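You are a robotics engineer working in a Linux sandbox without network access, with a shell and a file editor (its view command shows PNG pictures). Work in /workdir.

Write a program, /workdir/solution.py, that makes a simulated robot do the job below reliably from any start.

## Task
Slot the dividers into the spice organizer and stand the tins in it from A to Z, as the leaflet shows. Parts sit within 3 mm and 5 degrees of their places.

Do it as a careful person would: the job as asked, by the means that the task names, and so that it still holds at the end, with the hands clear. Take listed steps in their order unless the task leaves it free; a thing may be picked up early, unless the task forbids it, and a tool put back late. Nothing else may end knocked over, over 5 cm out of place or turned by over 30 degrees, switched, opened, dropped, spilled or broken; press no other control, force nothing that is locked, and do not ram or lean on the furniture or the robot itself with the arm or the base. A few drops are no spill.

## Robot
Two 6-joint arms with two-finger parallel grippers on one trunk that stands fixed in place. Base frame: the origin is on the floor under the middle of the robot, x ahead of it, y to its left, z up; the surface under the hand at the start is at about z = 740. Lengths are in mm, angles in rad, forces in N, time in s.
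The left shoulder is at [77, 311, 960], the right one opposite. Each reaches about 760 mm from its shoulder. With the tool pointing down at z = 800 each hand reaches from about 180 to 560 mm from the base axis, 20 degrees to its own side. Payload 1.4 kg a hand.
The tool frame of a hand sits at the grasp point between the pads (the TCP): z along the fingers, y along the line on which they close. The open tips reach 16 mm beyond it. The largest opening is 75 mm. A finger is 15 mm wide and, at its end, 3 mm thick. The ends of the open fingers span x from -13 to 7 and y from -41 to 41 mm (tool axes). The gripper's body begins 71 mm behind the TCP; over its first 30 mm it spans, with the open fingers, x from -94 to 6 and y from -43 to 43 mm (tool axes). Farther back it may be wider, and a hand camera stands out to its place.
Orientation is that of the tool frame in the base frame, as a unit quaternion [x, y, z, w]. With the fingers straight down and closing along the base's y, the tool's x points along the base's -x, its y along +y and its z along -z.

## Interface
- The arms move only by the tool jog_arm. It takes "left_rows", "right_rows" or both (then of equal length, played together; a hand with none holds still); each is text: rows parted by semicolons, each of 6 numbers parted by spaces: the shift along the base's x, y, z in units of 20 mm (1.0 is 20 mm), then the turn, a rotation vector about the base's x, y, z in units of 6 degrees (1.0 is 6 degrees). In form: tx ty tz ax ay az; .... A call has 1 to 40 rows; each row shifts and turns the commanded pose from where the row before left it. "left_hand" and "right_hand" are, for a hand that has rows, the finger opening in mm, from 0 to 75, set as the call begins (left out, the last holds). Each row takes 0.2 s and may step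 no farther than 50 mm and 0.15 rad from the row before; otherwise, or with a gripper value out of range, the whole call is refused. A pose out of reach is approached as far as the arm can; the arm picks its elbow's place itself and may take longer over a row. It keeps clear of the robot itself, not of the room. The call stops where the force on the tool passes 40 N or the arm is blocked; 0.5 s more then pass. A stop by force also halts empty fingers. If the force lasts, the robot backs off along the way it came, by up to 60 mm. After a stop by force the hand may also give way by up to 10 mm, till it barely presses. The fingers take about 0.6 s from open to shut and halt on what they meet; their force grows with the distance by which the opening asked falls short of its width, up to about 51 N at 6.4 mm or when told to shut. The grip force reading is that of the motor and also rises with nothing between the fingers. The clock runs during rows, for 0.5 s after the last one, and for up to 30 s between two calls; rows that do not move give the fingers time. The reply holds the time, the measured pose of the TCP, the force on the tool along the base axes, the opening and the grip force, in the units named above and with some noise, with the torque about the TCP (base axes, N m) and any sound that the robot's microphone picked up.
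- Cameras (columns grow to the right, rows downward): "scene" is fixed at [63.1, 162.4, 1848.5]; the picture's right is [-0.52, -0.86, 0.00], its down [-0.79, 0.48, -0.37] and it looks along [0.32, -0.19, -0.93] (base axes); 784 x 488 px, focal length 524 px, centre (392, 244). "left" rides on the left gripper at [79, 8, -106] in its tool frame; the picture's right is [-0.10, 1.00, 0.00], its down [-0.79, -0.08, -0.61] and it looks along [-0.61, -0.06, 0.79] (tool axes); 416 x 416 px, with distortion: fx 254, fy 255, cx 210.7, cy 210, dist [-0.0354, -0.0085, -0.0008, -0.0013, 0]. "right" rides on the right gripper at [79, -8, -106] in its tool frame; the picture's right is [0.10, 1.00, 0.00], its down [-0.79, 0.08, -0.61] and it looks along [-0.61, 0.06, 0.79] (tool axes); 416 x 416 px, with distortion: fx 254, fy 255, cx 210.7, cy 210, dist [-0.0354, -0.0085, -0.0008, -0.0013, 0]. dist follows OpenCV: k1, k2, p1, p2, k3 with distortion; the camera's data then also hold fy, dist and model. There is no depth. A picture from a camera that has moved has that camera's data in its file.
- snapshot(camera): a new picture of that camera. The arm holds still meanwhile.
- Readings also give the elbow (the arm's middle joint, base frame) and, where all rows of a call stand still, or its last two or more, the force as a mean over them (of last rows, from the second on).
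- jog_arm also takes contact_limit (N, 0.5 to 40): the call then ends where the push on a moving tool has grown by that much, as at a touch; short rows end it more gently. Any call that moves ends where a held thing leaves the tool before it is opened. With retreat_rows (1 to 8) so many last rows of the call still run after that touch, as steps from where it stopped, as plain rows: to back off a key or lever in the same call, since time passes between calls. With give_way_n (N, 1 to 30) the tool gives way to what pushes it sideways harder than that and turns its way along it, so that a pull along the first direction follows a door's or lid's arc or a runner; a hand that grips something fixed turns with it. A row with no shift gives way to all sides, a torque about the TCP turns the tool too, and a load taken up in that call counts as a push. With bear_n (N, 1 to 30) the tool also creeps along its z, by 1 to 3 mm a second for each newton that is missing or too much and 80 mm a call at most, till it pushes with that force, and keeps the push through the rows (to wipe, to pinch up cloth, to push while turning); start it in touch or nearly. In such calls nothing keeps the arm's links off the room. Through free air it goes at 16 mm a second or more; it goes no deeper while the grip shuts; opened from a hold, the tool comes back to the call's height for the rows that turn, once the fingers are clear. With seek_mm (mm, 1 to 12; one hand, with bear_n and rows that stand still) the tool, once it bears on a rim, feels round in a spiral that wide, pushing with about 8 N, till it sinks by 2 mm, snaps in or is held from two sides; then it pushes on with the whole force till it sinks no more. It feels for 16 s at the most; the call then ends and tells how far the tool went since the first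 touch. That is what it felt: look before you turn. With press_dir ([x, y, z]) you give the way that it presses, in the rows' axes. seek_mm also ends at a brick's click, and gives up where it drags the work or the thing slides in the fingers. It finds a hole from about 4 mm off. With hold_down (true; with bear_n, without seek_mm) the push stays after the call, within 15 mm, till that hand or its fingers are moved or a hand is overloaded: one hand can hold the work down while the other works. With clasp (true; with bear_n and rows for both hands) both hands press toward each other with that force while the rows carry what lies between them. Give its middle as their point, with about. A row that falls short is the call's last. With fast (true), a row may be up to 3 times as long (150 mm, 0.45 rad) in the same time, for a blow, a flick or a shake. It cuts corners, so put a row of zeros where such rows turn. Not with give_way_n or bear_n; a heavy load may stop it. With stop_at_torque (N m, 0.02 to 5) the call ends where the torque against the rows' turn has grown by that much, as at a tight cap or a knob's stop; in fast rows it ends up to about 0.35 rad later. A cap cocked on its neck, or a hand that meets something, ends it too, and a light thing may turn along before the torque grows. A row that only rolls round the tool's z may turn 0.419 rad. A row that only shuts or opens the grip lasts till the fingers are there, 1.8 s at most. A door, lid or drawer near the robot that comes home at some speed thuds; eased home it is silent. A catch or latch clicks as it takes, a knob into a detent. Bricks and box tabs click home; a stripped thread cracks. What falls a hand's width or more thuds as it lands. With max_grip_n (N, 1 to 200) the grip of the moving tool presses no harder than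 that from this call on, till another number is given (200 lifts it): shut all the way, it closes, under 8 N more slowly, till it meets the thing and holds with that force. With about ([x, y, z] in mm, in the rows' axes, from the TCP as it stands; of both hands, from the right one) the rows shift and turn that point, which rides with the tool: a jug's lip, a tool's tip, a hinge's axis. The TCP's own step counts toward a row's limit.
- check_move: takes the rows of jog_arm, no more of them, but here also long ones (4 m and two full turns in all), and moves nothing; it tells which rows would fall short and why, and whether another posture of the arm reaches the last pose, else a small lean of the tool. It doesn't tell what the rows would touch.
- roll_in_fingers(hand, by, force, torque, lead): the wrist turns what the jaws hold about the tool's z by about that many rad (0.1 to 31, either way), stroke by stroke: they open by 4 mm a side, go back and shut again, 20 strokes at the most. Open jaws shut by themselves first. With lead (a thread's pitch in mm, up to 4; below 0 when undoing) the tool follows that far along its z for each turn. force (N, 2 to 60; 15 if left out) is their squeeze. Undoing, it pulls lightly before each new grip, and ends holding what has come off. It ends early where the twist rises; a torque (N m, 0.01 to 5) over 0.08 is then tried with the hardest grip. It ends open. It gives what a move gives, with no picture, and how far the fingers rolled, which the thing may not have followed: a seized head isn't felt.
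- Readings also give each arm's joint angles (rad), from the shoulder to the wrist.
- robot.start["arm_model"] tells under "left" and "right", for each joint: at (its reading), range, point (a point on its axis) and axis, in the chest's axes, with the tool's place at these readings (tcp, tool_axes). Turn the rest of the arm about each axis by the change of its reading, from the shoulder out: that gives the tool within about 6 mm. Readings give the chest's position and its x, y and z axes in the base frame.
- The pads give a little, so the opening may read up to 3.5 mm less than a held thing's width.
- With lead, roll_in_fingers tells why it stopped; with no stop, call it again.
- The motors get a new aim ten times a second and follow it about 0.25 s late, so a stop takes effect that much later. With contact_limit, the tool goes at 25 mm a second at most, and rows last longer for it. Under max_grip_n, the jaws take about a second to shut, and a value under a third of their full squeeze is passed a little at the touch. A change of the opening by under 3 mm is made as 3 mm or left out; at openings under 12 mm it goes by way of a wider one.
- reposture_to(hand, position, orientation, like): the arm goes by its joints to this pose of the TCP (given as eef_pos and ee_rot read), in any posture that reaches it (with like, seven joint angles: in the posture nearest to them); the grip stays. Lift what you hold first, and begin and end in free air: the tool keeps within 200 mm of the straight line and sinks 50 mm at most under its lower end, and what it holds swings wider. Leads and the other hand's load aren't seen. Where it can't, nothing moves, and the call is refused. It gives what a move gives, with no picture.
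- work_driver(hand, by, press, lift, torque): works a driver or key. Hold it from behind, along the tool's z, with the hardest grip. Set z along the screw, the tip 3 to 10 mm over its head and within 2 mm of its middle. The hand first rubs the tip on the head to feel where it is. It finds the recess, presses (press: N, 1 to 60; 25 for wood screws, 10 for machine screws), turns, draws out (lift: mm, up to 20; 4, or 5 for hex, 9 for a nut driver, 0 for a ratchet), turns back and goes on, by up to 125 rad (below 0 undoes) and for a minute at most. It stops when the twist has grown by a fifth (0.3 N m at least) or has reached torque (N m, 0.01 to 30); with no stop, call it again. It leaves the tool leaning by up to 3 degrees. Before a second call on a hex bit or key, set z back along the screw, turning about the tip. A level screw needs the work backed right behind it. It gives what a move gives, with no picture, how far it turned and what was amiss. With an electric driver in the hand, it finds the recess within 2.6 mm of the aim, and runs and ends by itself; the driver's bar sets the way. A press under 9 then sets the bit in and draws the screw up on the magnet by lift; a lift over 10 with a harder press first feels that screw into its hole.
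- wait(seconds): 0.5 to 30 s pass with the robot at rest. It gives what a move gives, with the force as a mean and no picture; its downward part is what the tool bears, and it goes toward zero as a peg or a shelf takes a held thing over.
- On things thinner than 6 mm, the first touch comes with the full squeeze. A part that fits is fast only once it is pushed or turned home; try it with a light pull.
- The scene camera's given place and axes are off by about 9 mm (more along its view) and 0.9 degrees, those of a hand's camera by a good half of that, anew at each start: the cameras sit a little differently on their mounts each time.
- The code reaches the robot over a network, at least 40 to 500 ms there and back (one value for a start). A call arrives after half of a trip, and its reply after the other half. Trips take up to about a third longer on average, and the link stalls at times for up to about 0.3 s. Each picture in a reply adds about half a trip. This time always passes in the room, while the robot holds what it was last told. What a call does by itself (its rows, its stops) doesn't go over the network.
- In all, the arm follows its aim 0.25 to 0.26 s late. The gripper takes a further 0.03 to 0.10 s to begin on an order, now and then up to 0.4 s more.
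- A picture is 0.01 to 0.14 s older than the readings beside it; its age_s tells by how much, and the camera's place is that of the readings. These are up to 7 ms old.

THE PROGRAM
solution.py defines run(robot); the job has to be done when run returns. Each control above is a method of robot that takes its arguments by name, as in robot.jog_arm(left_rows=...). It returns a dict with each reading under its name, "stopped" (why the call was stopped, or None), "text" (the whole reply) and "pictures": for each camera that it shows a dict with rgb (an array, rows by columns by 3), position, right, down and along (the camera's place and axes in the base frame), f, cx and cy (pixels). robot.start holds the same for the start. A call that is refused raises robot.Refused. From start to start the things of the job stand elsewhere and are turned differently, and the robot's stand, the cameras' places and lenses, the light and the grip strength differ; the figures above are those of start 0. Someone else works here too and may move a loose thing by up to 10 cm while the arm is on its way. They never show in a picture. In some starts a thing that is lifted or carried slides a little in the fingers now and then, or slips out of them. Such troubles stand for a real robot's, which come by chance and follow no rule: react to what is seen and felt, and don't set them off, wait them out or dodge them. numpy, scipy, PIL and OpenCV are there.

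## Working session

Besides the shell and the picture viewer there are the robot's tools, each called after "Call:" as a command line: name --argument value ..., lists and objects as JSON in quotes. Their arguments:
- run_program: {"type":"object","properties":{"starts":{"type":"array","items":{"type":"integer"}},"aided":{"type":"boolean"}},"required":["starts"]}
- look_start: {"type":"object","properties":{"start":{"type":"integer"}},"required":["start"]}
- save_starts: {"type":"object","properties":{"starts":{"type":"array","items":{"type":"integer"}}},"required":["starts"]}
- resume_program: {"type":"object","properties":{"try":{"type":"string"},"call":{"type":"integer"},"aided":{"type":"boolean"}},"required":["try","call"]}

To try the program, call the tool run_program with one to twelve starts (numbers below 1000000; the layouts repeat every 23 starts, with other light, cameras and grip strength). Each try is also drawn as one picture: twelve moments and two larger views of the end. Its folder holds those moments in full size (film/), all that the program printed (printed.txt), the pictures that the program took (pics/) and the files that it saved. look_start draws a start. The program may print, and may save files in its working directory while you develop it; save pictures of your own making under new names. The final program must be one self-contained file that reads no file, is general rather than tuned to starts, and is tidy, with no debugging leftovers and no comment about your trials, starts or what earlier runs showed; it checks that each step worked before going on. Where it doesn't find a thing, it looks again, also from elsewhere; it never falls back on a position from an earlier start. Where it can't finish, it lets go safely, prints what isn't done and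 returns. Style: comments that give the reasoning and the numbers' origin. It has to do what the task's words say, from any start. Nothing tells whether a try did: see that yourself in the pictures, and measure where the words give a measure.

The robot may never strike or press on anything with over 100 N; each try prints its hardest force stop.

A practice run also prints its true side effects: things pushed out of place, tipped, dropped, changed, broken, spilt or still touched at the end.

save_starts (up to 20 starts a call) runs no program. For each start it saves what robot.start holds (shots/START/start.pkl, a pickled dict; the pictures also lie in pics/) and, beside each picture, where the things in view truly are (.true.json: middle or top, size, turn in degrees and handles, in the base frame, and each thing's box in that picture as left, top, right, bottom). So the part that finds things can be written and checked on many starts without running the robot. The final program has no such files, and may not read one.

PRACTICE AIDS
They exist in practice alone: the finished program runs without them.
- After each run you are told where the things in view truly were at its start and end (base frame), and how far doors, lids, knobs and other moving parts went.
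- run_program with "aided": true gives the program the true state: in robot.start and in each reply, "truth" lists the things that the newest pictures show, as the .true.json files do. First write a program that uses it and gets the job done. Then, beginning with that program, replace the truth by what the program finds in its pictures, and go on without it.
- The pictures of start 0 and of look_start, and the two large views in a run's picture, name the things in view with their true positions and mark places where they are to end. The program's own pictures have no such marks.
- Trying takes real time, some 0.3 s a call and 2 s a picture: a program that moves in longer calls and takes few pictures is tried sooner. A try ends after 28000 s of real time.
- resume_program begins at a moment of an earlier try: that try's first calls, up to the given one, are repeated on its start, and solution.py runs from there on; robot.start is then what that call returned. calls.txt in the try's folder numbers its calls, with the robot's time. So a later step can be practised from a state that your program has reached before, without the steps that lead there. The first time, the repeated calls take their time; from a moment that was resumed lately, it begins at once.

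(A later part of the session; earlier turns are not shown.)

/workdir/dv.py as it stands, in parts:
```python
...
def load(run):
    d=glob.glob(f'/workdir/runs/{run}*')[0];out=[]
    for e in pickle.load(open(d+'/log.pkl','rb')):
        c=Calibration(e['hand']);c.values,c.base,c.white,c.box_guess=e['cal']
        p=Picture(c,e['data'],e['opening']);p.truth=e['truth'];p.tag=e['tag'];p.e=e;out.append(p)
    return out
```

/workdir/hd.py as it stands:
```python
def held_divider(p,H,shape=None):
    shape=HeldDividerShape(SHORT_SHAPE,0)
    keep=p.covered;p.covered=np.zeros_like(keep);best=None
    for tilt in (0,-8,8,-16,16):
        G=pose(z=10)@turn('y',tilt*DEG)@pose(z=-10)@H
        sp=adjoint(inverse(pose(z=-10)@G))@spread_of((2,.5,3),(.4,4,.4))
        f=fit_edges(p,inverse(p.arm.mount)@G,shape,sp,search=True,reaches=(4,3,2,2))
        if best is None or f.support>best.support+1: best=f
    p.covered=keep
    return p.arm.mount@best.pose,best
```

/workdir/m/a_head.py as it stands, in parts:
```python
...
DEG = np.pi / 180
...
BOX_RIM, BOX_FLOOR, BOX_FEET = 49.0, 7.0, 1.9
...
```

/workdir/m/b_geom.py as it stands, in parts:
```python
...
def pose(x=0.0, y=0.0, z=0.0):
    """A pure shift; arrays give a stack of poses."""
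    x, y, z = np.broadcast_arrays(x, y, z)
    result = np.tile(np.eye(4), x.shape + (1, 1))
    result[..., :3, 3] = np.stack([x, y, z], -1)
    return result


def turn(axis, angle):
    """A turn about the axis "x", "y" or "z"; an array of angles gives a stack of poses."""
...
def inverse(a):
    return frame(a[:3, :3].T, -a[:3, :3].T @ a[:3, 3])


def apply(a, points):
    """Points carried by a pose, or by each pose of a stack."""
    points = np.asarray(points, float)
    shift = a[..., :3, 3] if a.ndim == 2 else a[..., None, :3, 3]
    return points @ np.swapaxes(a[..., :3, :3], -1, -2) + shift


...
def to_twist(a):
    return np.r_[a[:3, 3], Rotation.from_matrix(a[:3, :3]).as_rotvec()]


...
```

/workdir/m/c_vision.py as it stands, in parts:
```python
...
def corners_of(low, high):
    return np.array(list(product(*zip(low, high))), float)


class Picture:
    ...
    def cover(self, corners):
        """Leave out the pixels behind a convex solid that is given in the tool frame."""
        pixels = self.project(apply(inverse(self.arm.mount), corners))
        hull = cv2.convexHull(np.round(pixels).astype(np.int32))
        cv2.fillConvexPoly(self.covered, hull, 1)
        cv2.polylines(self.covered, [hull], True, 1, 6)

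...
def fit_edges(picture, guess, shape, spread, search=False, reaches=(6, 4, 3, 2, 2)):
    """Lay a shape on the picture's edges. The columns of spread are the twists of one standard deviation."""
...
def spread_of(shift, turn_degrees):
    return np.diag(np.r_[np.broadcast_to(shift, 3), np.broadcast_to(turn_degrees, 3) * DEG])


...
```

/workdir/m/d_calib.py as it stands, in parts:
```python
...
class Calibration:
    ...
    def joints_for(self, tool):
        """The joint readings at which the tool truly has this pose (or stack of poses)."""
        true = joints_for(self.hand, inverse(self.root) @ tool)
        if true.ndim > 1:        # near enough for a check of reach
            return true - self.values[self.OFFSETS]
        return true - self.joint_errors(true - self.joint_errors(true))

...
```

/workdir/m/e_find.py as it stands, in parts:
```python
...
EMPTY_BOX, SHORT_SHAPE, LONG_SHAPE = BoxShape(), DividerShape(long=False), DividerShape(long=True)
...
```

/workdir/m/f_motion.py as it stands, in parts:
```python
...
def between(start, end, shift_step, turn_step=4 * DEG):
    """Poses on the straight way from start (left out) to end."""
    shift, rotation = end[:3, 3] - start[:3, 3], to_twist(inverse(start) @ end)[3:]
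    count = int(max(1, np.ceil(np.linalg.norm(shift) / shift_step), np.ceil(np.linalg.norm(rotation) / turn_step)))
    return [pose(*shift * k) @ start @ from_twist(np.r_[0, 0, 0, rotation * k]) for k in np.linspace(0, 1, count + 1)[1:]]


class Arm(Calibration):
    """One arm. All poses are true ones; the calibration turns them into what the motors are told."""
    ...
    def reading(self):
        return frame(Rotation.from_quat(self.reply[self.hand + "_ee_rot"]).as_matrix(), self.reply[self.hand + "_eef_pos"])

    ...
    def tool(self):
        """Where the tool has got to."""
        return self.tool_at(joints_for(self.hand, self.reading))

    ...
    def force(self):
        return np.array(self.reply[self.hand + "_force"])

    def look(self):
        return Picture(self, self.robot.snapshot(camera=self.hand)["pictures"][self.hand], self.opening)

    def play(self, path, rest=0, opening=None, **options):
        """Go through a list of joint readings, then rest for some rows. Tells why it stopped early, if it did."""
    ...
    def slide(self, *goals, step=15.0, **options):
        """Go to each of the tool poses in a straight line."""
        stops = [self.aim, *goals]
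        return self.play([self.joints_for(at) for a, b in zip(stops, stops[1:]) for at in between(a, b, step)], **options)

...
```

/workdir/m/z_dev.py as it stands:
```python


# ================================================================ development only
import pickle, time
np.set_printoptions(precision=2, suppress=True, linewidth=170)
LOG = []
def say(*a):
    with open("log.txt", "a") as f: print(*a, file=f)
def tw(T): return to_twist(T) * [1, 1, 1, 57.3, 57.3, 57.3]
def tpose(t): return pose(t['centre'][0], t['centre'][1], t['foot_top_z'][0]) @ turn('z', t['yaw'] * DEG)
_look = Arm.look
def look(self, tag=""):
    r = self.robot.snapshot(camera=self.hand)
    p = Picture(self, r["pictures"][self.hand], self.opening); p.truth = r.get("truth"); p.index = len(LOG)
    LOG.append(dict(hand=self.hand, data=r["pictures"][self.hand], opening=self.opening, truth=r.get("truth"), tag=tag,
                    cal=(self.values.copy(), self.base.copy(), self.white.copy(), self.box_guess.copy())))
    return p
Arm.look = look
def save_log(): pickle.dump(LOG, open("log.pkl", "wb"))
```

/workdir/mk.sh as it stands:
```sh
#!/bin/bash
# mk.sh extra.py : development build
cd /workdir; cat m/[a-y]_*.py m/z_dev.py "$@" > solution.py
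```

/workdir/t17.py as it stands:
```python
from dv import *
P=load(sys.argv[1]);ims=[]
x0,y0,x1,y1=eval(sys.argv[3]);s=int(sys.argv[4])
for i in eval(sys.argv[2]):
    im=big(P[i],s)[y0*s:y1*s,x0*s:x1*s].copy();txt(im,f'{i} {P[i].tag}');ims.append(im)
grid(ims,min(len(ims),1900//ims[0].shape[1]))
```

```bash
cd /workdir && cat runs/014_start0/log.txt; python t17.py 014 'range(14)' 200,45,254,105 5
```

```text
      seen far [-1.    0.31  4.01] near [-1.    0.25  3.54] [ 0.04 -0.24  0.03] box [-0.24  0.05  0.06  0.03 -0.01  0.02] hand [-0.2   1.02 -0.74]
A (-2, -2.5, 3, 6, 2, 0.8) 
      read far [-0.68 -2.66  3.42] near [-0.58 -4.66  7.57] [-5.96  2.05  1.12] [-2.28 -1.56  0.08] 
      seen far [-1.44 -2.36  3.25] near [-1.35 -4.2   7.35] [-5.81  2.03  1.04] box [ 0.31 -0.26 -0.2   0.04  0.02  0.16] hand [ 0.11 -0.04 -0.27]
B (-2, -2.5, -2, 6, 2, 0.8) 
      read far [-1.46 -2.15 -1.49] near [-1.35 -4.36  2.89] [-5.96  2.16  1.24] [0.24 0.27 0.8 ] 
      seen far [-2.27 -2.12 -1.61] near [-2.17 -4.01  2.79] [-5.84  2.18  1.07] box [ 0.39 -0.09 -0.25  0.05  0.03  0.15] hand [-0.08  0.29 -0.26]
C (-2, 6, -2.5, 6, 2, 0.8) 
      read far [-1.18  2.8  -1.56] near [-1.08  0.97  2.69] [-6.6   2.1   1.05] [ 0.42 -1.08  1.91] 
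      seen far [-1.74  2.08 -1.58] near [-1.66  0.66  2.58] [-6.64  2.07  0.84] box [ 1.4   0.08 -0.35  0.09 -0.13  0.2 ] hand [ 0.03 -0.05 -0.04]
D (-2, 2, -3, 3, 2, 0.8) 
      read far [-0.7   0.19 -2.54] near [-0.6  -1.37  1.96] [-3.86  2.25  0.87] [ 2.27 -0.26  1.62] 
      seen far [-1.48  1.13 -2.65] near [-1.39 -0.48  1.59] [-3.94  2.12  0.89] box [ 0.06 -0.1  -0.01  0.09 -0.18 -0.04] hand [ 0.04  0.2  -0.27]
E (1, 2, -3, 3, 2, 0.8) 
      read far [ 0.18 -0.39 -2.61] near [ 0.3  -1.93  2.34] [-3.85  2.48  0.87] [-3.13 -0.51  1.27] 
      seen far [-0.92  1.   -2.89] near [-0.81 -0.73  1.79] [-3.9   2.35  0.96] box [-0.52 -0.34 -0.3   0.11 -0.16 -0.09] hand [ 0.07 -0.04 -0.25]
E (3, 2, -3, 3, 2, 0.8) 
      read far [ 2.4   0.36 -2.35] near [ 2.52 -1.21  2.6 ] [-3.74  2.49  0.88] [-2.9  -0.95  1.28] 
      seen far [ 1.32  1.34 -2.57] near [ 1.43 -0.42  2.17] [-3.81  2.37  0.97] box [-0.26 -0.14 -0.36  0.14 -0.15 -0.08] hand [ 0.01 -0.12 -0.07]
E (5, 2, -3, 3, 2, 0.8) 
      read far [ 2.61  0.   -2.42] near [ 2.75 -1.57  2.99] [-3.73  2.72  0.89] [ 1.1  -0.58  2.21] 
      seen far [ 1.29  1.31 -2.67] near [ 1.43 -0.52  2.67] [-3.78  2.68  1.01] box [-0.69 -0.34 -0.24  0.12 -0.15 -0.12] hand [-0.03  0.07 -0.2 ]
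E (7, 2, -3, 3, 2, 0.8) 
      read far [ 2.61 -0.35 -2.78] near [ 2.81 -1.9   3.75] [-3.69  3.29  0.89] [-4.76 -1.16  1.66] 
      seen far [ 1.28  1.17 -2.74] near [ 1.47 -0.55  3.51] [-3.8   3.14  0.97] box [-0.53 -0.36 -0.29  0.11 -0.14 -0.13] hand [-0.09  0.08  0.05]
F (5, 2, -4, 3, 1.3, 0.8) 
      read far [ 2.15  0.17 -5.88] near [ 2.26 -1.44 -1.17] [-3.64  2.36  0.89] [ 1.6  -0.16 -0.38] 
      seen far [ 1.09  0.52 -6.52] near [ 1.2  -1.06 -1.86] [-3.59  2.34  0.87] box [ 0.53 -0.37  0.19  0.03 -0.08  0.  ] hand [-0.06  0.12 -0.15]
F (5, 2, -4, 3, 1.3, -1) 
      read far [ 2.01  0.36 -5.98] near [ 2.09  1.64 -1.84] [-3.38  2.12 -0.58] [ 2.87  0.15 -1.17] 
      seen far [ 1.11  0.23 -6.8 ] near [ 1.2   1.63 -2.64] [-3.39  2.13 -0.65] box [ 0.71 -0.43  0.16 -0.05 -0.06  0.06] hand [ 0.    0.01 -0.07]
F (5, 2, -4, 3, 1.3, -2.5) 
      read far [ 1.95  0.68 -5.22] near [ 2.14  4.94 -0.24] [-3.41  2.59 -2.09] [-0.81 -0.58  1.29] 
      seen far [ 1.11  0.57 -5.57] near [ 1.3   5.08 -0.86] [-3.42  2.45 -2.21] box [ 0.43 -0.17 -0.03  0.04 -0.08  0.11] hand [ 0.07 -0.1  -0.16]
G (3, 1, -4, 1, 0.5, -1) 
      read far [ 1.83 -0.25 -3.55] near [ 1.91  3.47 -1.31] [-1.38  1.16 -1.88] [2.92 1.36 3.62] 
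      seen far [ 1.14  1.03 -3.88] near [ 1.22  4.85 -1.65] [-1.35  1.15 -1.92] box [-0.49 -0.2  -0.16 -0.03 -0.06  0.03] hand [ 0.02 -0.06 -0.04]
G (0, 0, -5, 0, 0, 0) 
      read far [ 1.45  1.4  -2.17] near [ 1.46  3.21 -2.15] [ 0.15  0.   -0.92] [1.89 1.43 6.81] 
      seen far [ 1.16  2.39 -1.81] near [ 1.18  4.42 -1.71] [ 0.34  0.05 -1.03] box [-0.35  0.06 -0.61 -0.    0.07  0.09] hand [-1.12  1.5   1.58]
```

View /workdir/v/s.png

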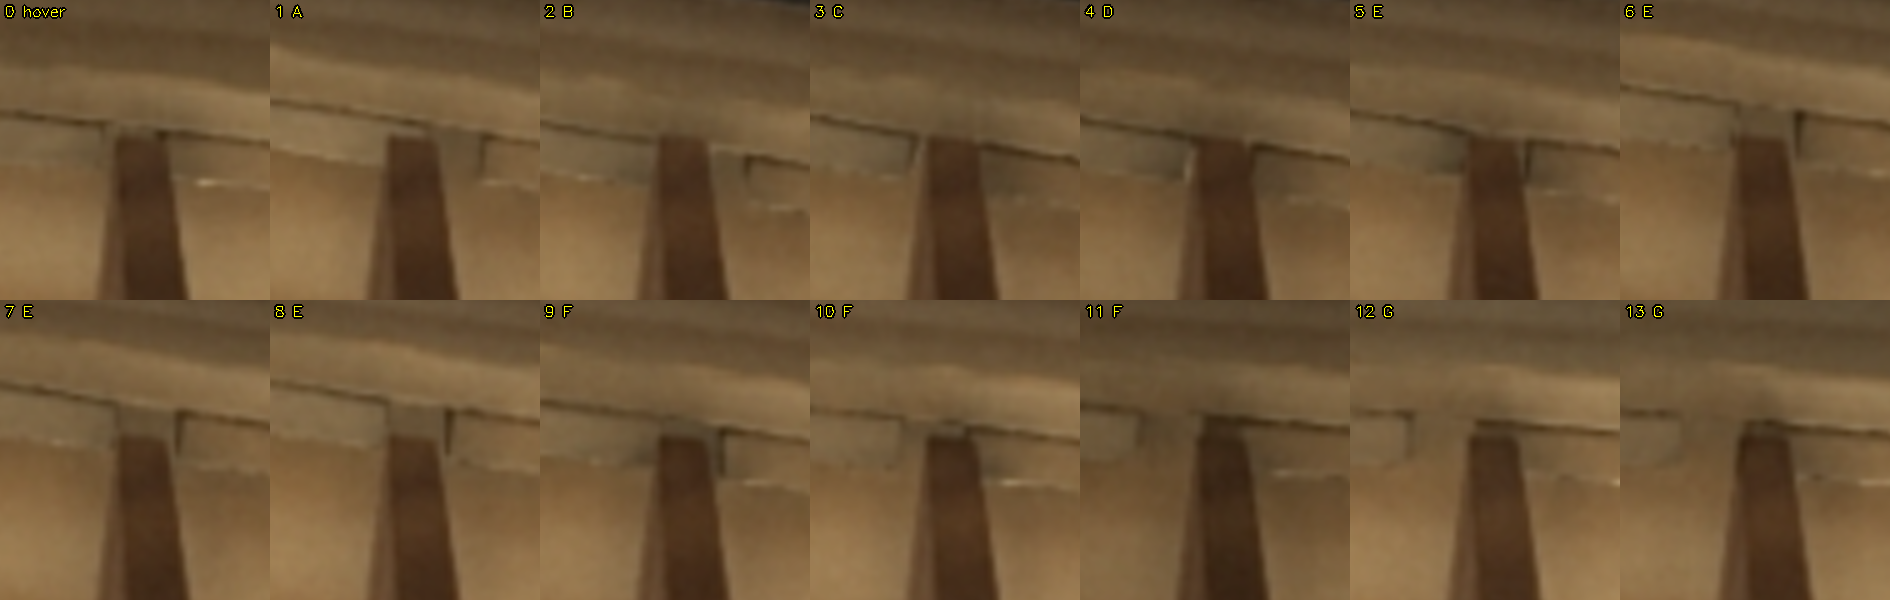

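```bash
cd /workdir && cat > x2.py <<'E'
def run(robot):
    try: main(robot)
    finally: save_log()
def main(robot):
    a=Arm(robot,'right')
    a.values,a.base,a.white,a.box_guess,a.command,H,O,rel=pickle.load(open('/workdir/runs/010_start0/state.pkl','rb'))
    def ends(E): return 'far %s near %s %s'%(apply(E,[56.5,0,0])-[56.5,0,0],apply(E,[-56.5,0,0])+[56.5,0,0],tw(E)[3:])
    top=rel@pose(z=BOX_RIM-BOX_FLOOR)
    def see(tag):
        p=a.look(tag);H2,f=held_divider(p,H)
        p.cover(apply(H2,corners_of((-57,-3,0),(57,3,40))))
        f=fit_edges(p,inverse(p.camera)@O,EMPTY_BOX,spread_of((4,4,2),(.5,.5,1)),search=True)
        O2=p.camera@f.pose
        say('      seen',ends(inverse(O2@top)@p.tool@H),'box',tw(inverse(O)@O2)[[0,1,5]],'hand',tw(inverse(H)@H2)[[0,2,4]])
        return O2,H2
    rng=np.random.default_rng(1)
    for trial in range(6):
        O,H=see('hover');S=O@top
        a.slide(S@pose(0,8,3)@inverse(H),rest=0)
        a.slide(S@pose(0,8,-4.5)@inverse(H),step=2,rest=3)
        e=to_twist(inverse(S)@a.tool@H);say('touch',tw(inverse(S)@a.tool@H),a.force)
        S=S@pose(z=e[2]+.3)@turn('y',e[4])
        a.slide(S@pose(0,8,3)@inverse(H),rest=0)
        err=rng.normal(size=3)*[.5,.6,.25]*(trial>0)
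        def go(name,*W,step=1,rest=2):
            Ds=[S@pose(56.5+x+err[0],y+err[1],z)@turn('z',(yaw+err[2])*DEG)@turn('y',tilt*DEG)@turn('x',-roll*DEG)@pose(-56.5)@inverse(H) for x,y,z,roll,tilt,yaw in W]
            st=a.slide(*Ds,step=step,rest=rest);E=inverse(S)@a.tool@H
            say(name,ends(E),S[:3,:3].T@a.force,st or '');return E
        go('A',(-1.5,-2.5,3,6,2.5,1),step=3,rest=0)
        go('C',(-1.5,-2.5,-2,6,2.5,1),(-1.5,6,-2.5,6,2.5,1))
        go('E',(-1.5,2,-3,3,2.5,1),(5.5,2,-3,3,2.5,1))
        E=go('F',(4,2,-4.5,3,1,1),(4,2,-4.5,3,1,-3),step=.5)
        E=go('G',(2,1,-5,1,0,-1),(0,0,-6,0,0,0))
        if a.force[2]<4:
            go('I',(0,0,-25,0,0,0),step=3)
            if trial<2:
                for d in ((4,0),(-4,0),(0,6),(0,-6)): go('push',(*d,-25,0,0,0),step=2);see('push')
            go('J',(0,0,-46,0,0,0),step=3);see('J')
        else: see('stuck')
        go('up',(0,0,5,0,0,0),step=5)
E
./mk.sh hd.py x2.py
```

```text
(no output)
```

Call:
resume_program --try "010_start0" --call 41

```text
start 0: the program ran to its end; ended at 248 s after 88 calls; force stops 0; side effects: spices short2 is still touched; picture: runs/015_start0/film.png
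truly, at the start (base frame, mm): spice organizer middle [408.0, -143.0, 764.0], turned 99.0 degrees; short divider middle [307.0, -440.0, 764.0], turned -90.0 degrees; short divider middle [343.0, -440.0, 764.0], turned -90.0 degrees; short divider middle [379.0, -440.0, 764.0], turned -90.0 degrees; short divider middle [415.0, -440.0, 764.0], turned -90.0 degrees; short divider middle [451.0, -440.0, 764.0], turned -90.0 degrees; long divider middle [449.0, -548.0, 764.0], turned 0.0 degrees; anise tin middle [682.0, 105.0, 775.0], turned 100.0 degrees; basil tin middle [567.0, 232.0, 779.0], turned -173.0 degrees; chili tin middle [563.0, -414.0, 779.0], turned 144.0 degrees; dill tin middle [417.0, 188.0, 779.0], turned 39.0 degrees; fennel tin middle [564.0, -478.0, 779.0], turned -171.0 degrees; ginger tin middle [312.0, 164.0, 779.0], turned -142.0 degrees; mace tin middle [572.0, -181.0, 775.0], turned -56.0 degrees; nutmeg tin middle [584.0, -336.0, 775.0], turned 97.0 degrees; oregano tin middle [566.0, 397.0, 775.0], turned 159.0 degrees
truly, at the end (base frame, mm): spice organizer middle [409.0, -142.0, 764.0], turned 98.0 degrees; short divider middle [413.0, -139.0, 816.0], turned -172.0 degrees; long divider middle [449.0, -548.0, 764.0], turned 0.0 degrees; anise tin middle [682.0, 105.0, 775.0], turned 100.0 degrees; basil tin middle [567.0, 232.0, 779.0], turned -173.0 degrees; chili tin middle [563.0, -414.0, 779.0], turned 144.0 degrees; dill tin middle [417.0, 188.0, 779.0], turned 39.0 degrees; fennel tin middle [564.0, -478.0, 779.0], turned -171.0 degrees; ginger tin middle [312.0, 164.0, 779.0], turned -142.0 degrees; mace tin middle [572.0, -181.0, 775.0], turned -56.0 degrees; nutmeg tin middle [584.0, -336.0, 775.0], turned 97.0 degrees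; oregano tin middle [566.0, 397.0, 775.0], turned 159.0 degrees; pepper tin middle [721.0, 281.0, 775.0], turned 160.0 degrees; sumac tin middle [562.0, 331.0, 775.0], turned 85.0 degrees; turmeric tin middle [572.0, -23.0, 775.0], turned 115.0 degrees; spice tray middle [462.0, 190.0, 745.0], turned -90.0 degrees
```

```bash
cd /workdir && cat runs/015_start0/log.txt
```

```text
      seen far [-1.    0.31  4.01] near [-1.    0.25  3.54] [ 0.04 -0.24  0.03] box [-0.24  0.05  0.02] hand [-0.2   1.02 -0.74]
touch [ 0.28  7.25 -1.49  0.06  0.    0.11] [-0.6  0.1  7.8]
A far [-0.49 -1.9   3.23] near [-0.38 -3.87  7.84] [-5.93  2.28  1.11] [-0.9  -0.56 -0.11] 
C far [-1.08  1.69 -2.11] near [-0.95 -0.02  3.09] [-6.91  2.58  1.02] [-2.81 -2.99 -0.02] 
E far [ 2.2  -0.77 -3.66] near [ 2.44 -2.7   3.37] [-3.93  3.53  1.1 ] [-3.71 -1.03 -0.33] 
F far [ 1.75 -0.07 -5.64] near [ 1.82  1.79 -1.9 ] [-3.92  1.92 -0.87] [-1.77 -2.25 -0.61] 
G far [ 0.99 -0.88 -6.59] near [ 0.99 -0.49 -6.48] [-0.73  0.06 -0.2 ] [ 2.62  0.49 -1.08] 
I far [  1.31  -1.42 -24.24] near [  1.31  -1.08 -24.38] [-0.52 -0.07 -0.18] [-0.53  0.59  1.69] 
push far [  2.1   -1.58 -26.73] near [  2.1   -1.02 -25.73] [-0.47  0.51 -0.28] [-3.06  0.49 -0.13] 
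      seen far [  0.98  -0.05 -28.32] near [  0.98  -0.05 -27.15] [-0.45  0.59  0.  ] box [-0.95 -1.   -0.22] hand [-0.47  0.52 -0.2 ]
push far [  0.78  -0.49 -24.86] near [  0.78  -0.44 -25.28] [-0.2  -0.21 -0.03] [ 1.6   0.45 -0.79] 
      seen far [  0.1    0.15 -26.66] near [  0.1    0.16 -26.8 ] [-0.18 -0.07 -0.01] box [ 0.35 -0.39 -0.05] hand [-0.79  0.74 -0.08]
push far [  0.44   1.89 -25.49] near [  0.45   1.43 -24.42] [-0.96  0.54  0.24] [-2.74 -1.89  0.98] 
      seen far [  0.03   0.35 -26.99] near [  0.04   0.22 -25.9 ] [-1.06  0.55  0.07] box [1.98 0.06 0.13] hand [-1.69  2.17  1.49]
push far [  1.73  -2.47 -26.65] near [  1.74  -2.11 -25.56] [ 0.42  0.55 -0.18] [ 2.67  2.71 -0.38] 
      seen far [  0.3    0.05 -28.47] near [  0.31  -0.1  -27.24] [0.51 0.62 0.07] box [-1.67 -0.64 -0.22] hand [-0.79  0.68  0.03]
J far [  1.06  -0.02 -41.08] near [  1.07  -0.26 -40.16] [0.06 0.46 0.12] [ 1.42  0.7  11.41] 
      seen far [  0.81   0.05 -41.61] near [  0.81  -0.1  -40.86] [0.27 0.38 0.07] box [0.48 0.07 0.04] hand [-0.15  1.1  -1.46]
up far [2.08 0.51 4.93] near [2.08 0.06 5.39] [0.03 0.23 0.23] [ 1.13  0.02 -1.69] 
      seen far [1.27 1.03 2.85] near [1.27 0.66 3.43] [0.21 0.29 0.19] box [ 0.29 -0.48 -0.03] hand [ 0.18  0.25 -0.72]
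touch [ 1.04  7.79 -1.19 -0.14 -0.06  0.36] [-2.9 -1.2  4.6]
A far [ 0.19 -1.02  4.5 ] near [ 0.29 -2.96  8.82] [-5.77  2.14  1.09] [-2.    0.12 -0.51] 
C far [-0.54  2.17 -1.11] near [-0.39  0.04  4.28] [-6.76  2.67  1.24] [ 0.21 -1.15  1.1 ] 
E far [ 2.03 -0.59 -2.78] near [ 2.3  -2.88  4.66] [-3.88  3.74  1.29] [-4.06 -1.28  0.47] 
F far [ 1.23 -0.27 -4.88] near [ 1.35  2.58 -0.56] [-3.81  2.24 -1.37] [ 1.82 -0.7  -0.39] 
G far [ 0.69 -0.26 -6.74] near [ 0.69 -0.46 -6.02] [-0.47  0.36  0.1 ] [ 2.12  1.18 -0.69] 
I far [  1.22  -0.11 -22.87] near [  1.22  -0.35 -22.63] [-0.26  0.12  0.12] [-0.83 -0.07  1.09] 
push far [  1.68  -0.86 -24.47] near [  1.7   -1.04 -22.58] [-0.54  0.96  0.09] [-3.45 -0.66 -0.02] 
      seen far [  0.76   0.73 -25.41] near [  0.78   0.26 -23.67] [-0.53  0.88  0.24] box [-0.53 -0.35 -0.15] hand [-0.56  0.37  0.17]
push far [  0.34   0.62 -24.36] near [  0.34   0.14 -24.6 ] [-0.17 -0.12  0.24] [ 2.15  0.16 -0.18] 
      seen far [  0.04   0.43 -25.95] near [  0.04  -0.06 -26.11] [-0.19 -0.08  0.25] box [0.81 0.3  0.05] hand [-0.96  0.66  0.39]
push far [  0.1    1.77 -24.05] near [  0.11   0.99 -23.03] [-0.93  0.52  0.4 ] [-1.43 -2.61  0.09] 
      seen far [  0.1    0.47 -25.07] near [  0.1    0.16 -24.35] [-1.08  0.36  0.16] box [1.7  0.71 0.17] hand [-0.49  0.25  0.25]
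push far [  1.65  -2.74 -25.48] near [  1.65  -2.73 -24.48] [ 0.78  0.51 -0.01] [2.22 1.87 0.11] 
      seen far [  0.54   0.14 -26.83] near [  0.55  -0.18 -25.78] [0.89 0.53 0.16] box [-1.82 -0.51 -0.19] hand [-1.45  1.82  1.7 ]
J far [  0.75   0.91 -40.46] near [  0.76   0.1  -39.4 ] [0.31 0.54 0.41] [-2.69 -0.58  8.08] 
      seen far [  0.72   0.93 -40.78] near [  0.72   0.27 -39.79] [0.36 0.5  0.33] box [0.59 0.66 0.07] hand [-2.91  2.78 -0.15]
up far [1.32 0.92 4.66] near [1.33 0.14 5.28] [0.18 0.31 0.4 ] [ 0.44 -0.48 -1.9 ] 
      seen far [0.9  1.04 3.36] near [0.9  0.45 3.81] [0.25 0.23 0.3 ] box [0.49 0.18 0.09] hand [ 0.02 -0.07 -0.04]
touch [ 2.58  8.34 -1.05  0.2   0.2   0.44] [-2.9 -1.9  4.3]
A far [ 2.14 -1.24  5.09] near [ 2.3  -3.18 10.62] [-5.84  2.75  1.12] [-3.54 -1.25 -0.64] 
C far [2.03 4.42 0.2 ] near [2.2  1.93 5.85] [-6.3   2.79  1.42] [-2.3  -1.05  0.17] 
E far [ 3.58  1.67 -0.46] near [ 3.89 -0.19  7.59] [-3.13  4.06  1.05] [-4.52 -0.89  1.45] 
F far [ 2.54  3.29 -0.66] near [2.71 7.85 3.54] [-2.67  2.19 -2.26] [-1.75 -0.42  4.68] 
G far [ 2.97  1.95 -1.41] near [ 2.97  1.82 -0.47] [0.01 0.48 0.07] [-3.22  0.73  7.46] 
      seen far [ 2.03  4.94 -1.18] near [ 2.03  4.33 -0.2 ] [0.12 0.5  0.3 ] box [-2.09 -0.21 -0.24] hand [-0.8   1.52  1.05]
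up far [1.81 1.84 4.95] near [1.82 1.7  6.1 ] [0.02 0.59 0.07] [ 0.95 -0.46 -0.79] 
      seen far [0.9  4.53 3.73] near [0.91 3.79 5.13] [0.08 0.71 0.38] box [-1.77 -0.27 -0.23] hand [ 0.14  0.02 -0.38]
touch [ 2.96  8.76 -0.77  0.    0.36  0.43] [-2.  -1.3  3.6]
A far [ 2.8  -0.7   5.24] near [ 2.96 -3.37 10.75] [-5.86  2.72  1.5 ] [ 1.   -0.06  0.32] 
C far [2.35 5.61 0.28] near [2.55 2.61 6.34] [-6.29  2.99  1.69] [-1.57 -1.58  0.38] 
E far [ 8.    4.26 -0.34] near [8.22 1.82 6.3 ] [-2.85  3.34  1.32] [-3.75  0.69  0.44] 
F far [ 8.63  5.41 -0.46] near [ 8.77 10.3   2.35] [-2.47  1.48 -2.45] [ 0.68 -0.21  6.21] 
G far [ 8.96  4.18 -0.9 ] near [ 8.96  4.19 -1.34] [ 0.22 -0.23 -0.01] [0.65 0.51 8.61] 
      seen far [ 8.75  5.56 -0.94] near [ 8.75  5.65 -1.26] [ 0.39 -0.17 -0.04] box [-0.84  0.72 -0.02] hand [ 0.14 -0.02 -0.17]
up far [3.93 2.57 4.49] near [3.95 2.39 6.08] [-0.05  0.81  0.09] [ 1.32 -0.81 -1.68] 
      seen far [3.28 3.38 3.13] near [3.31 3.34 5.37] [0.08 1.14 0.02] box [-0.37 -0.3   0.  ] hand [ 0.1   0.03 -0.24]
touch [ 3.78  9.7  -0.32 -0.04  0.89  0.38] [-2.8 -1.1  3.8]
A far [ 2.92 -0.46  4.77] near [ 3.08 -2.32 10.47] [-5.86  2.84  1.09] [-0.25 -0.16  0.69] 
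C far [ 1.48  4.59 -0.31] near [1.68 2.66 6.16] [-6.39  3.22  1.16] [-1.97 -1.31  1.75] 
E far [ 2.36  2.53 -0.84] near [2.72 0.62 7.88] [-3.48  4.39  1.1 ] [-4.2  -1.77  2.6 ] 
F far [ 1.61  3.07 -0.75] near [1.88 8.69 4.75] [-2.94  2.86 -2.78] [-1.17  0.48  5.17] 
G far [ 1.51  0.87 -6.38] near [ 1.54  1.11 -3.84] [-0.51  1.29 -0.12] [ 2.2   0.46 -0.04] 
I far [  0.9    1.22 -22.78] near [  0.93   0.97 -20.27] [-0.31  1.27  0.13] [-2.04 -0.59  0.95] 
J far [  0.45   0.56 -39.91] near [  0.49   0.5  -37.19] [-0.18  1.38  0.03] [-2.08  0.52  9.15] 
      seen far [ -0.29   0.68 -39.84] near [ -0.2    0.45 -35.51] [-0.11  2.19  0.12] box [ 0.71  0.29 -0.04] hand [-0.63  0.66  0.1 ]
up far [3.78 1.53 6.63] near [3.79 1.43 7.75] [-0.01  0.57  0.05] [-1.57 -0.46 -0.74] 
      seen far [2.78 1.46 5.28] near [2.82 1.25 8.16] [0.05 1.46 0.1 ] box [ 0.94 -0.65 -0.02] hand [ 0.16 -0.13 -0.31]
touch [ 4.24  9.   -0.39  0.15  0.43  0.21] [0.6 0.6 3. ]
A far [3.09 0.5  5.88] near [ 3.26 -1.54 11.82] [-5.67  2.96  1.18] [-2.91 -0.45  0.05] 
C far [3.54 7.98 0.56] near [3.74 5.24 6.76] [-5.55  3.07  1.54] [-2.21 -1.27 -0.74] 
E far [10.79  4.32 -0.34] near [10.97  2.08  5.66] [-2.84  3.02  1.21] [-2.56 -0.21 -0.15] 
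F far [10.37  5.43 -0.33] near [10.52 10.57  2.29] [-2.57  1.39 -2.58] [-2.25 -1.37  0.76] 
G far [10.67  4.1  -0.43] near [10.68  4.59 -1.29] [ 0.13 -0.44 -0.25] [2.71 1.81 5.64] 
      seen far [10.57  5.24 -0.85] near [10.57  5.85 -1.04] [ 0.29 -0.1  -0.31] box [-0.87  0.61 -0.03] hand [ 0.03 -0.01 -0.01]
up far [5.04 2.37 6.11] near [5.05 2.91 7.52] [-0.12  0.71 -0.27] [-0.08  1.23 -1.61] 
```

```bash
cd /workdir && tail -3 runs/015_start0/calls.txt; cat > x2.py <<'E'
def run(robot):
    a=Arm(robot,'right')
    R0=a.reading
    def go(name,x,y,z,**k):
        T=pose(x,y,z)@R0
        st=a.play([joints_for('right',t) for t in between(a.command,T,k.pop('step',10))],**k)
        say(name,(x,y,z),a.reading[:3,3]-a.command[:3,3],tw(a.reading@inverse(a.command))[3:],a.force,st or '')
    for i in range(3): go('still',0,0,0,rest=5)
    say(a.reply['text'][-700:])
    for i in range(2):
        go('up',0,0,10,rest=3);go('down',0,0,3,rest=3)
    for i in range(3):
        go('far',-40,-40,80,rest=3);go('back',0,0,3,rest=3)
    for i in range(3):
        go('press',0,0,-11,rest=3,step=2);go('back',0,0,3,rest=3)
    for i in range(3):
        go('press',0,0,-10,rest=3,step=2);go('side',4,0,-10,rest=3,step=1);go('side',0,0,-10,rest=3,step=1);go('back',0,0,3,rest=3)
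E
./mk.sh hd.py x2.py
```

```text
127 246.1 s jog_arm
128 246.2 s snapshot
129 248.0 s jog_arm
```

Call:
resume_program --try "015_start0" --call 129

```text
start 0: the program ran to its end; ended at 317 s after 31 calls; force stops 0; side effects: spices short2 is still touched; picture: runs/016_start0/film.png
truly, at the start (base frame, mm): spice organizer middle [408.0, -143.0, 764.0], turned 99.0 degrees; short divider middle [307.0, -440.0, 764.0], turned -90.0 degrees; short divider middle [343.0, -440.0, 764.0], turned -90.0 degrees; short divider middle [379.0, -440.0, 764.0], turned -90.0 degrees; short divider middle [415.0, -440.0, 764.0], turned -90.0 degrees; short divider middle [451.0, -440.0, 764.0], turned -90.0 degrees; long divider middle [449.0, -548.0, 764.0], turned 0.0 degrees; anise tin middle [682.0, 105.0, 775.0], turned 100.0 degrees; basil tin middle [567.0, 232.0, 779.0], turned -173.0 degrees; chili tin middle [563.0, -414.0, 779.0], turned 144.0 degrees; dill tin middle [417.0, 188.0, 779.0], turned 39.0 degrees; fennel tin middle [564.0, -478.0, 779.0], turned -171.0 degrees; ginger tin middle [312.0, 164.0, 779.0], turned -142.0 degrees; mace tin middle [572.0, -181.0, 775.0], turned -56.0 degrees; nutmeg tin middle [584.0, -336.0, 775.0], turned 97.0 degrees; oregano tin middle [566.0, 397.0, 775.0], turned 159.0 degrees
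truly, at the end (base frame, mm): spice organizer middle [409.0, -142.0, 764.0], turned 98.0 degrees; short divider middle [414.0, -140.0, 814.0], turned -172.0 degrees; long divider middle [449.0, -548.0, 764.0], turned 0.0 degrees; anise tin middle [682.0, 105.0, 775.0], turned 100.0 degrees; basil tin middle [567.0, 232.0, 779.0], turned -173.0 degrees; chili tin middle [563.0, -414.0, 779.0], turned 144.0 degrees; dill tin middle [417.0, 188.0, 779.0], turned 39.0 degrees; fennel tin middle [564.0, -478.0, 779.0], turned -171.0 degrees; ginger tin middle [312.0, 164.0, 779.0], turned -142.0 degrees; mace tin middle [572.0, -181.0, 775.0], turned -56.0 degrees; nutmeg tin middle [584.0, -336.0, 775.0], turned 97.0 degrees; oregano tin middle [566.0, 397.0, 775.0], turned 159.0 degrees; pepper tin middle [721.0, 281.0, 775.0], turned 160.0 degrees; sumac tin middle [562.0, 331.0, 775.0], turned 85.0 degrees; turmeric tin middle [572.0, -23.0, 775.0], turned 115.0 degrees; divider tray middle [449.0, -470.0, 748.0], turned -90.0 degrees
```

```bash
cd /workdir && cat runs/016_start0/log.txt
```

```text
still (0, 0, 0) [0.  0.  0.1] [-0.   -0.    0.11] [ 0.7  0.8 -0.9] 
still (0, 0, 0) [0.1 0.  0.1] [ 0.12 -0.11  0.13] [0.7 0.  0.2] 
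still (0, 0, 0) [0.1 0.  0.2] [ 0.12 -0.11  0.13] [ 1.2  0.8 -1. ] 
 [0.05, 0.16, 0.04]
left_moment: [-0.01, -0.01, 0.0]
left_gripper_width: 75.0
left_finger_force: 0.1
left_joint angles: [-0.785, 0.086, 0.0, 1.777, 1.279, 1.571, 0.0]
left_elbow: [90.0, 329.9, 1223.0]
right_eef_pos: [415.1, -140.8, 830.3]
right_ee_rot: [-0.074, 0.996, 0.005, 0.039]
right_force: [1.2, 0.8, -1.0]
right_mean force: [0.55, 0.56, -1.01]
right_moment: [0.01, -0.01, 0.01]
right_gripper_width: 4.4
right_finger_force: 51.1
right_joint angles: [0.4, 0.653, 0.0, 1.552, 0.862, 1.588, 0.251]
right_elbow: [226.2, -230.0, 1170.0]
right joints allow a turn about the tool's z of: [1.745, -2.269]
chest position: [0.0, 0.1, 960.0]
chest axes: [[1.0, 0.0, 0.0], [0.0, 1.0, 0.0], [0.0, 0.0, 1.0]]
up (0, 0, 10) [-0.3 -0.7  0. ] [-0.   -0.    0.11] [-0.1  0.9 -1.4] 
down (0, 0, 3) [ 0.  -0.3  2.7] [ 0.12 -0.11  0.13] [-0.6  0.4  1.7] 
up (0, 0, 10) [-0.1 -0.5  0.2] [-0.   -0.    0.11] [1.9 1.4 0. ] 
down (0, 0, 3) [ 0.2 -0.2  1.5] [ 0.12 -0.11  0.13] [-0.2  0.8  0.4] 
far (-40, -40, 80) [ 1.6 -0.7  0.7] [-0.22 -0.25  0.11] [-0.1  0.7 -0.3] 
back (0, 0, 3) [ 0.4 -1.1  1.6] [-0.01 -0.01  0.35] [-1.9 -1.9  0.4] 
far (-40, -40, 80) [1.1 0.2 0.8] [-0.21 -0.25 -0.01] [ 1.8  0.5 -0.3] 
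back (0, 0, 3) [-0.6 -1.3  1.1] [-0.01 -0.01  0.35] [-2.6 -0.8 -0.3] 
far (-40, -40, 80) [ 1.4 -1.   0. ] [-0.21 -0.25 -0.01] [2.7 1.1 0.1] 
back (0, 0, 3) [-0.5 -1.6  0.1] [-0.01 -0.01  0.35] [-2.4 -1.5  0. ] 
press (0, 0, -11) [-0. -1.  5.] [-0.01 -0.01  0.35] [-0.9 -0.2  8.2] 
back (0, 0, 3) [ 1.2 -0.9  0. ] [ 0.   -0.12  0.24] [-0.7 -1.  -0.9] 
press (0, 0, -11) [ 0.9 -0.7  5.1] [ 0.   -0.12  0.24] [1.5 0.1 8.5] 
back (0, 0, 3) [ 0.4 -0.8 -0.6] [-0.01 -0.01  0.24] [ 0.2 -0.7 -1.6] 
press (0, 0, -11) [ 0.2 -1.1  4.9] [ 0.   -0.12  0.24] [1.2 0.7 8.4] 
back (0, 0, 3) [ 0.2 -1.  -0.3] [-0.01 -0.01  0.24] [ 0.6 -0.4 -1.1] 
press (0, 0, -10) [ 0.3 -1.   3.9] [ 0.   -0.12  0.24] [1.  1.1 6.5] 
side (4, 0, -10) [-2.7 -1.7  4.4] [-0.15  0.45  0.11] [-3.  -1.9  5.4] 
side (0, 0, -10) [ 0.9 -1.6  4. ] [-0.   -0.    0.11] [1.4 0.6 7.2] 
back (0, 0, 3) [-0.2 -2.  -0.2] [ 0.12 -0.11  0.13] [ 1.3  0.7 -1.2] 
press (0, 0, -10) [ 0.9 -1.7  3.7] [ 0.14 -0.34  0.13] [2.  1.7 5.8] 
side (4, 0, -10) [-2.  -1.9  3.9] [-0.13  0.22 -0.  ] [-3.6 -0.8  7.6] 
side (0, 0, -10) [ 1.3 -1.1  3.8] [ 0.11 -0.11  0.24] [ 0.3 -0.1  7.4] 
back (0, 0, 3) [ 1.6 -0.7 -1.7] [ 0.11 -0.11  0.24] [ 0.8 -0.1 -1.7] 
press (0, 0, -10) [ 0.4 -0.8  4. ] [ 0.11 -0.11  0.24] [-0.8 -0.9  6.9] 
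side (4, 0, -10) [-2.4 -1.5  4.2] [-0.14  0.33  0.11] [-3.6 -1.3  7.6] 
side (0, 0, -10) [ 1.  -0.7  3.7] [ 0.11 -0.11  0.24] [ 1.5 -0.8  8.1] 
back (0, 0, 3) [ 0.6 -1.5 -1. ] [ 0.12 -0.11  0.13] [ 0.7 -0.5 -1.3] 
```

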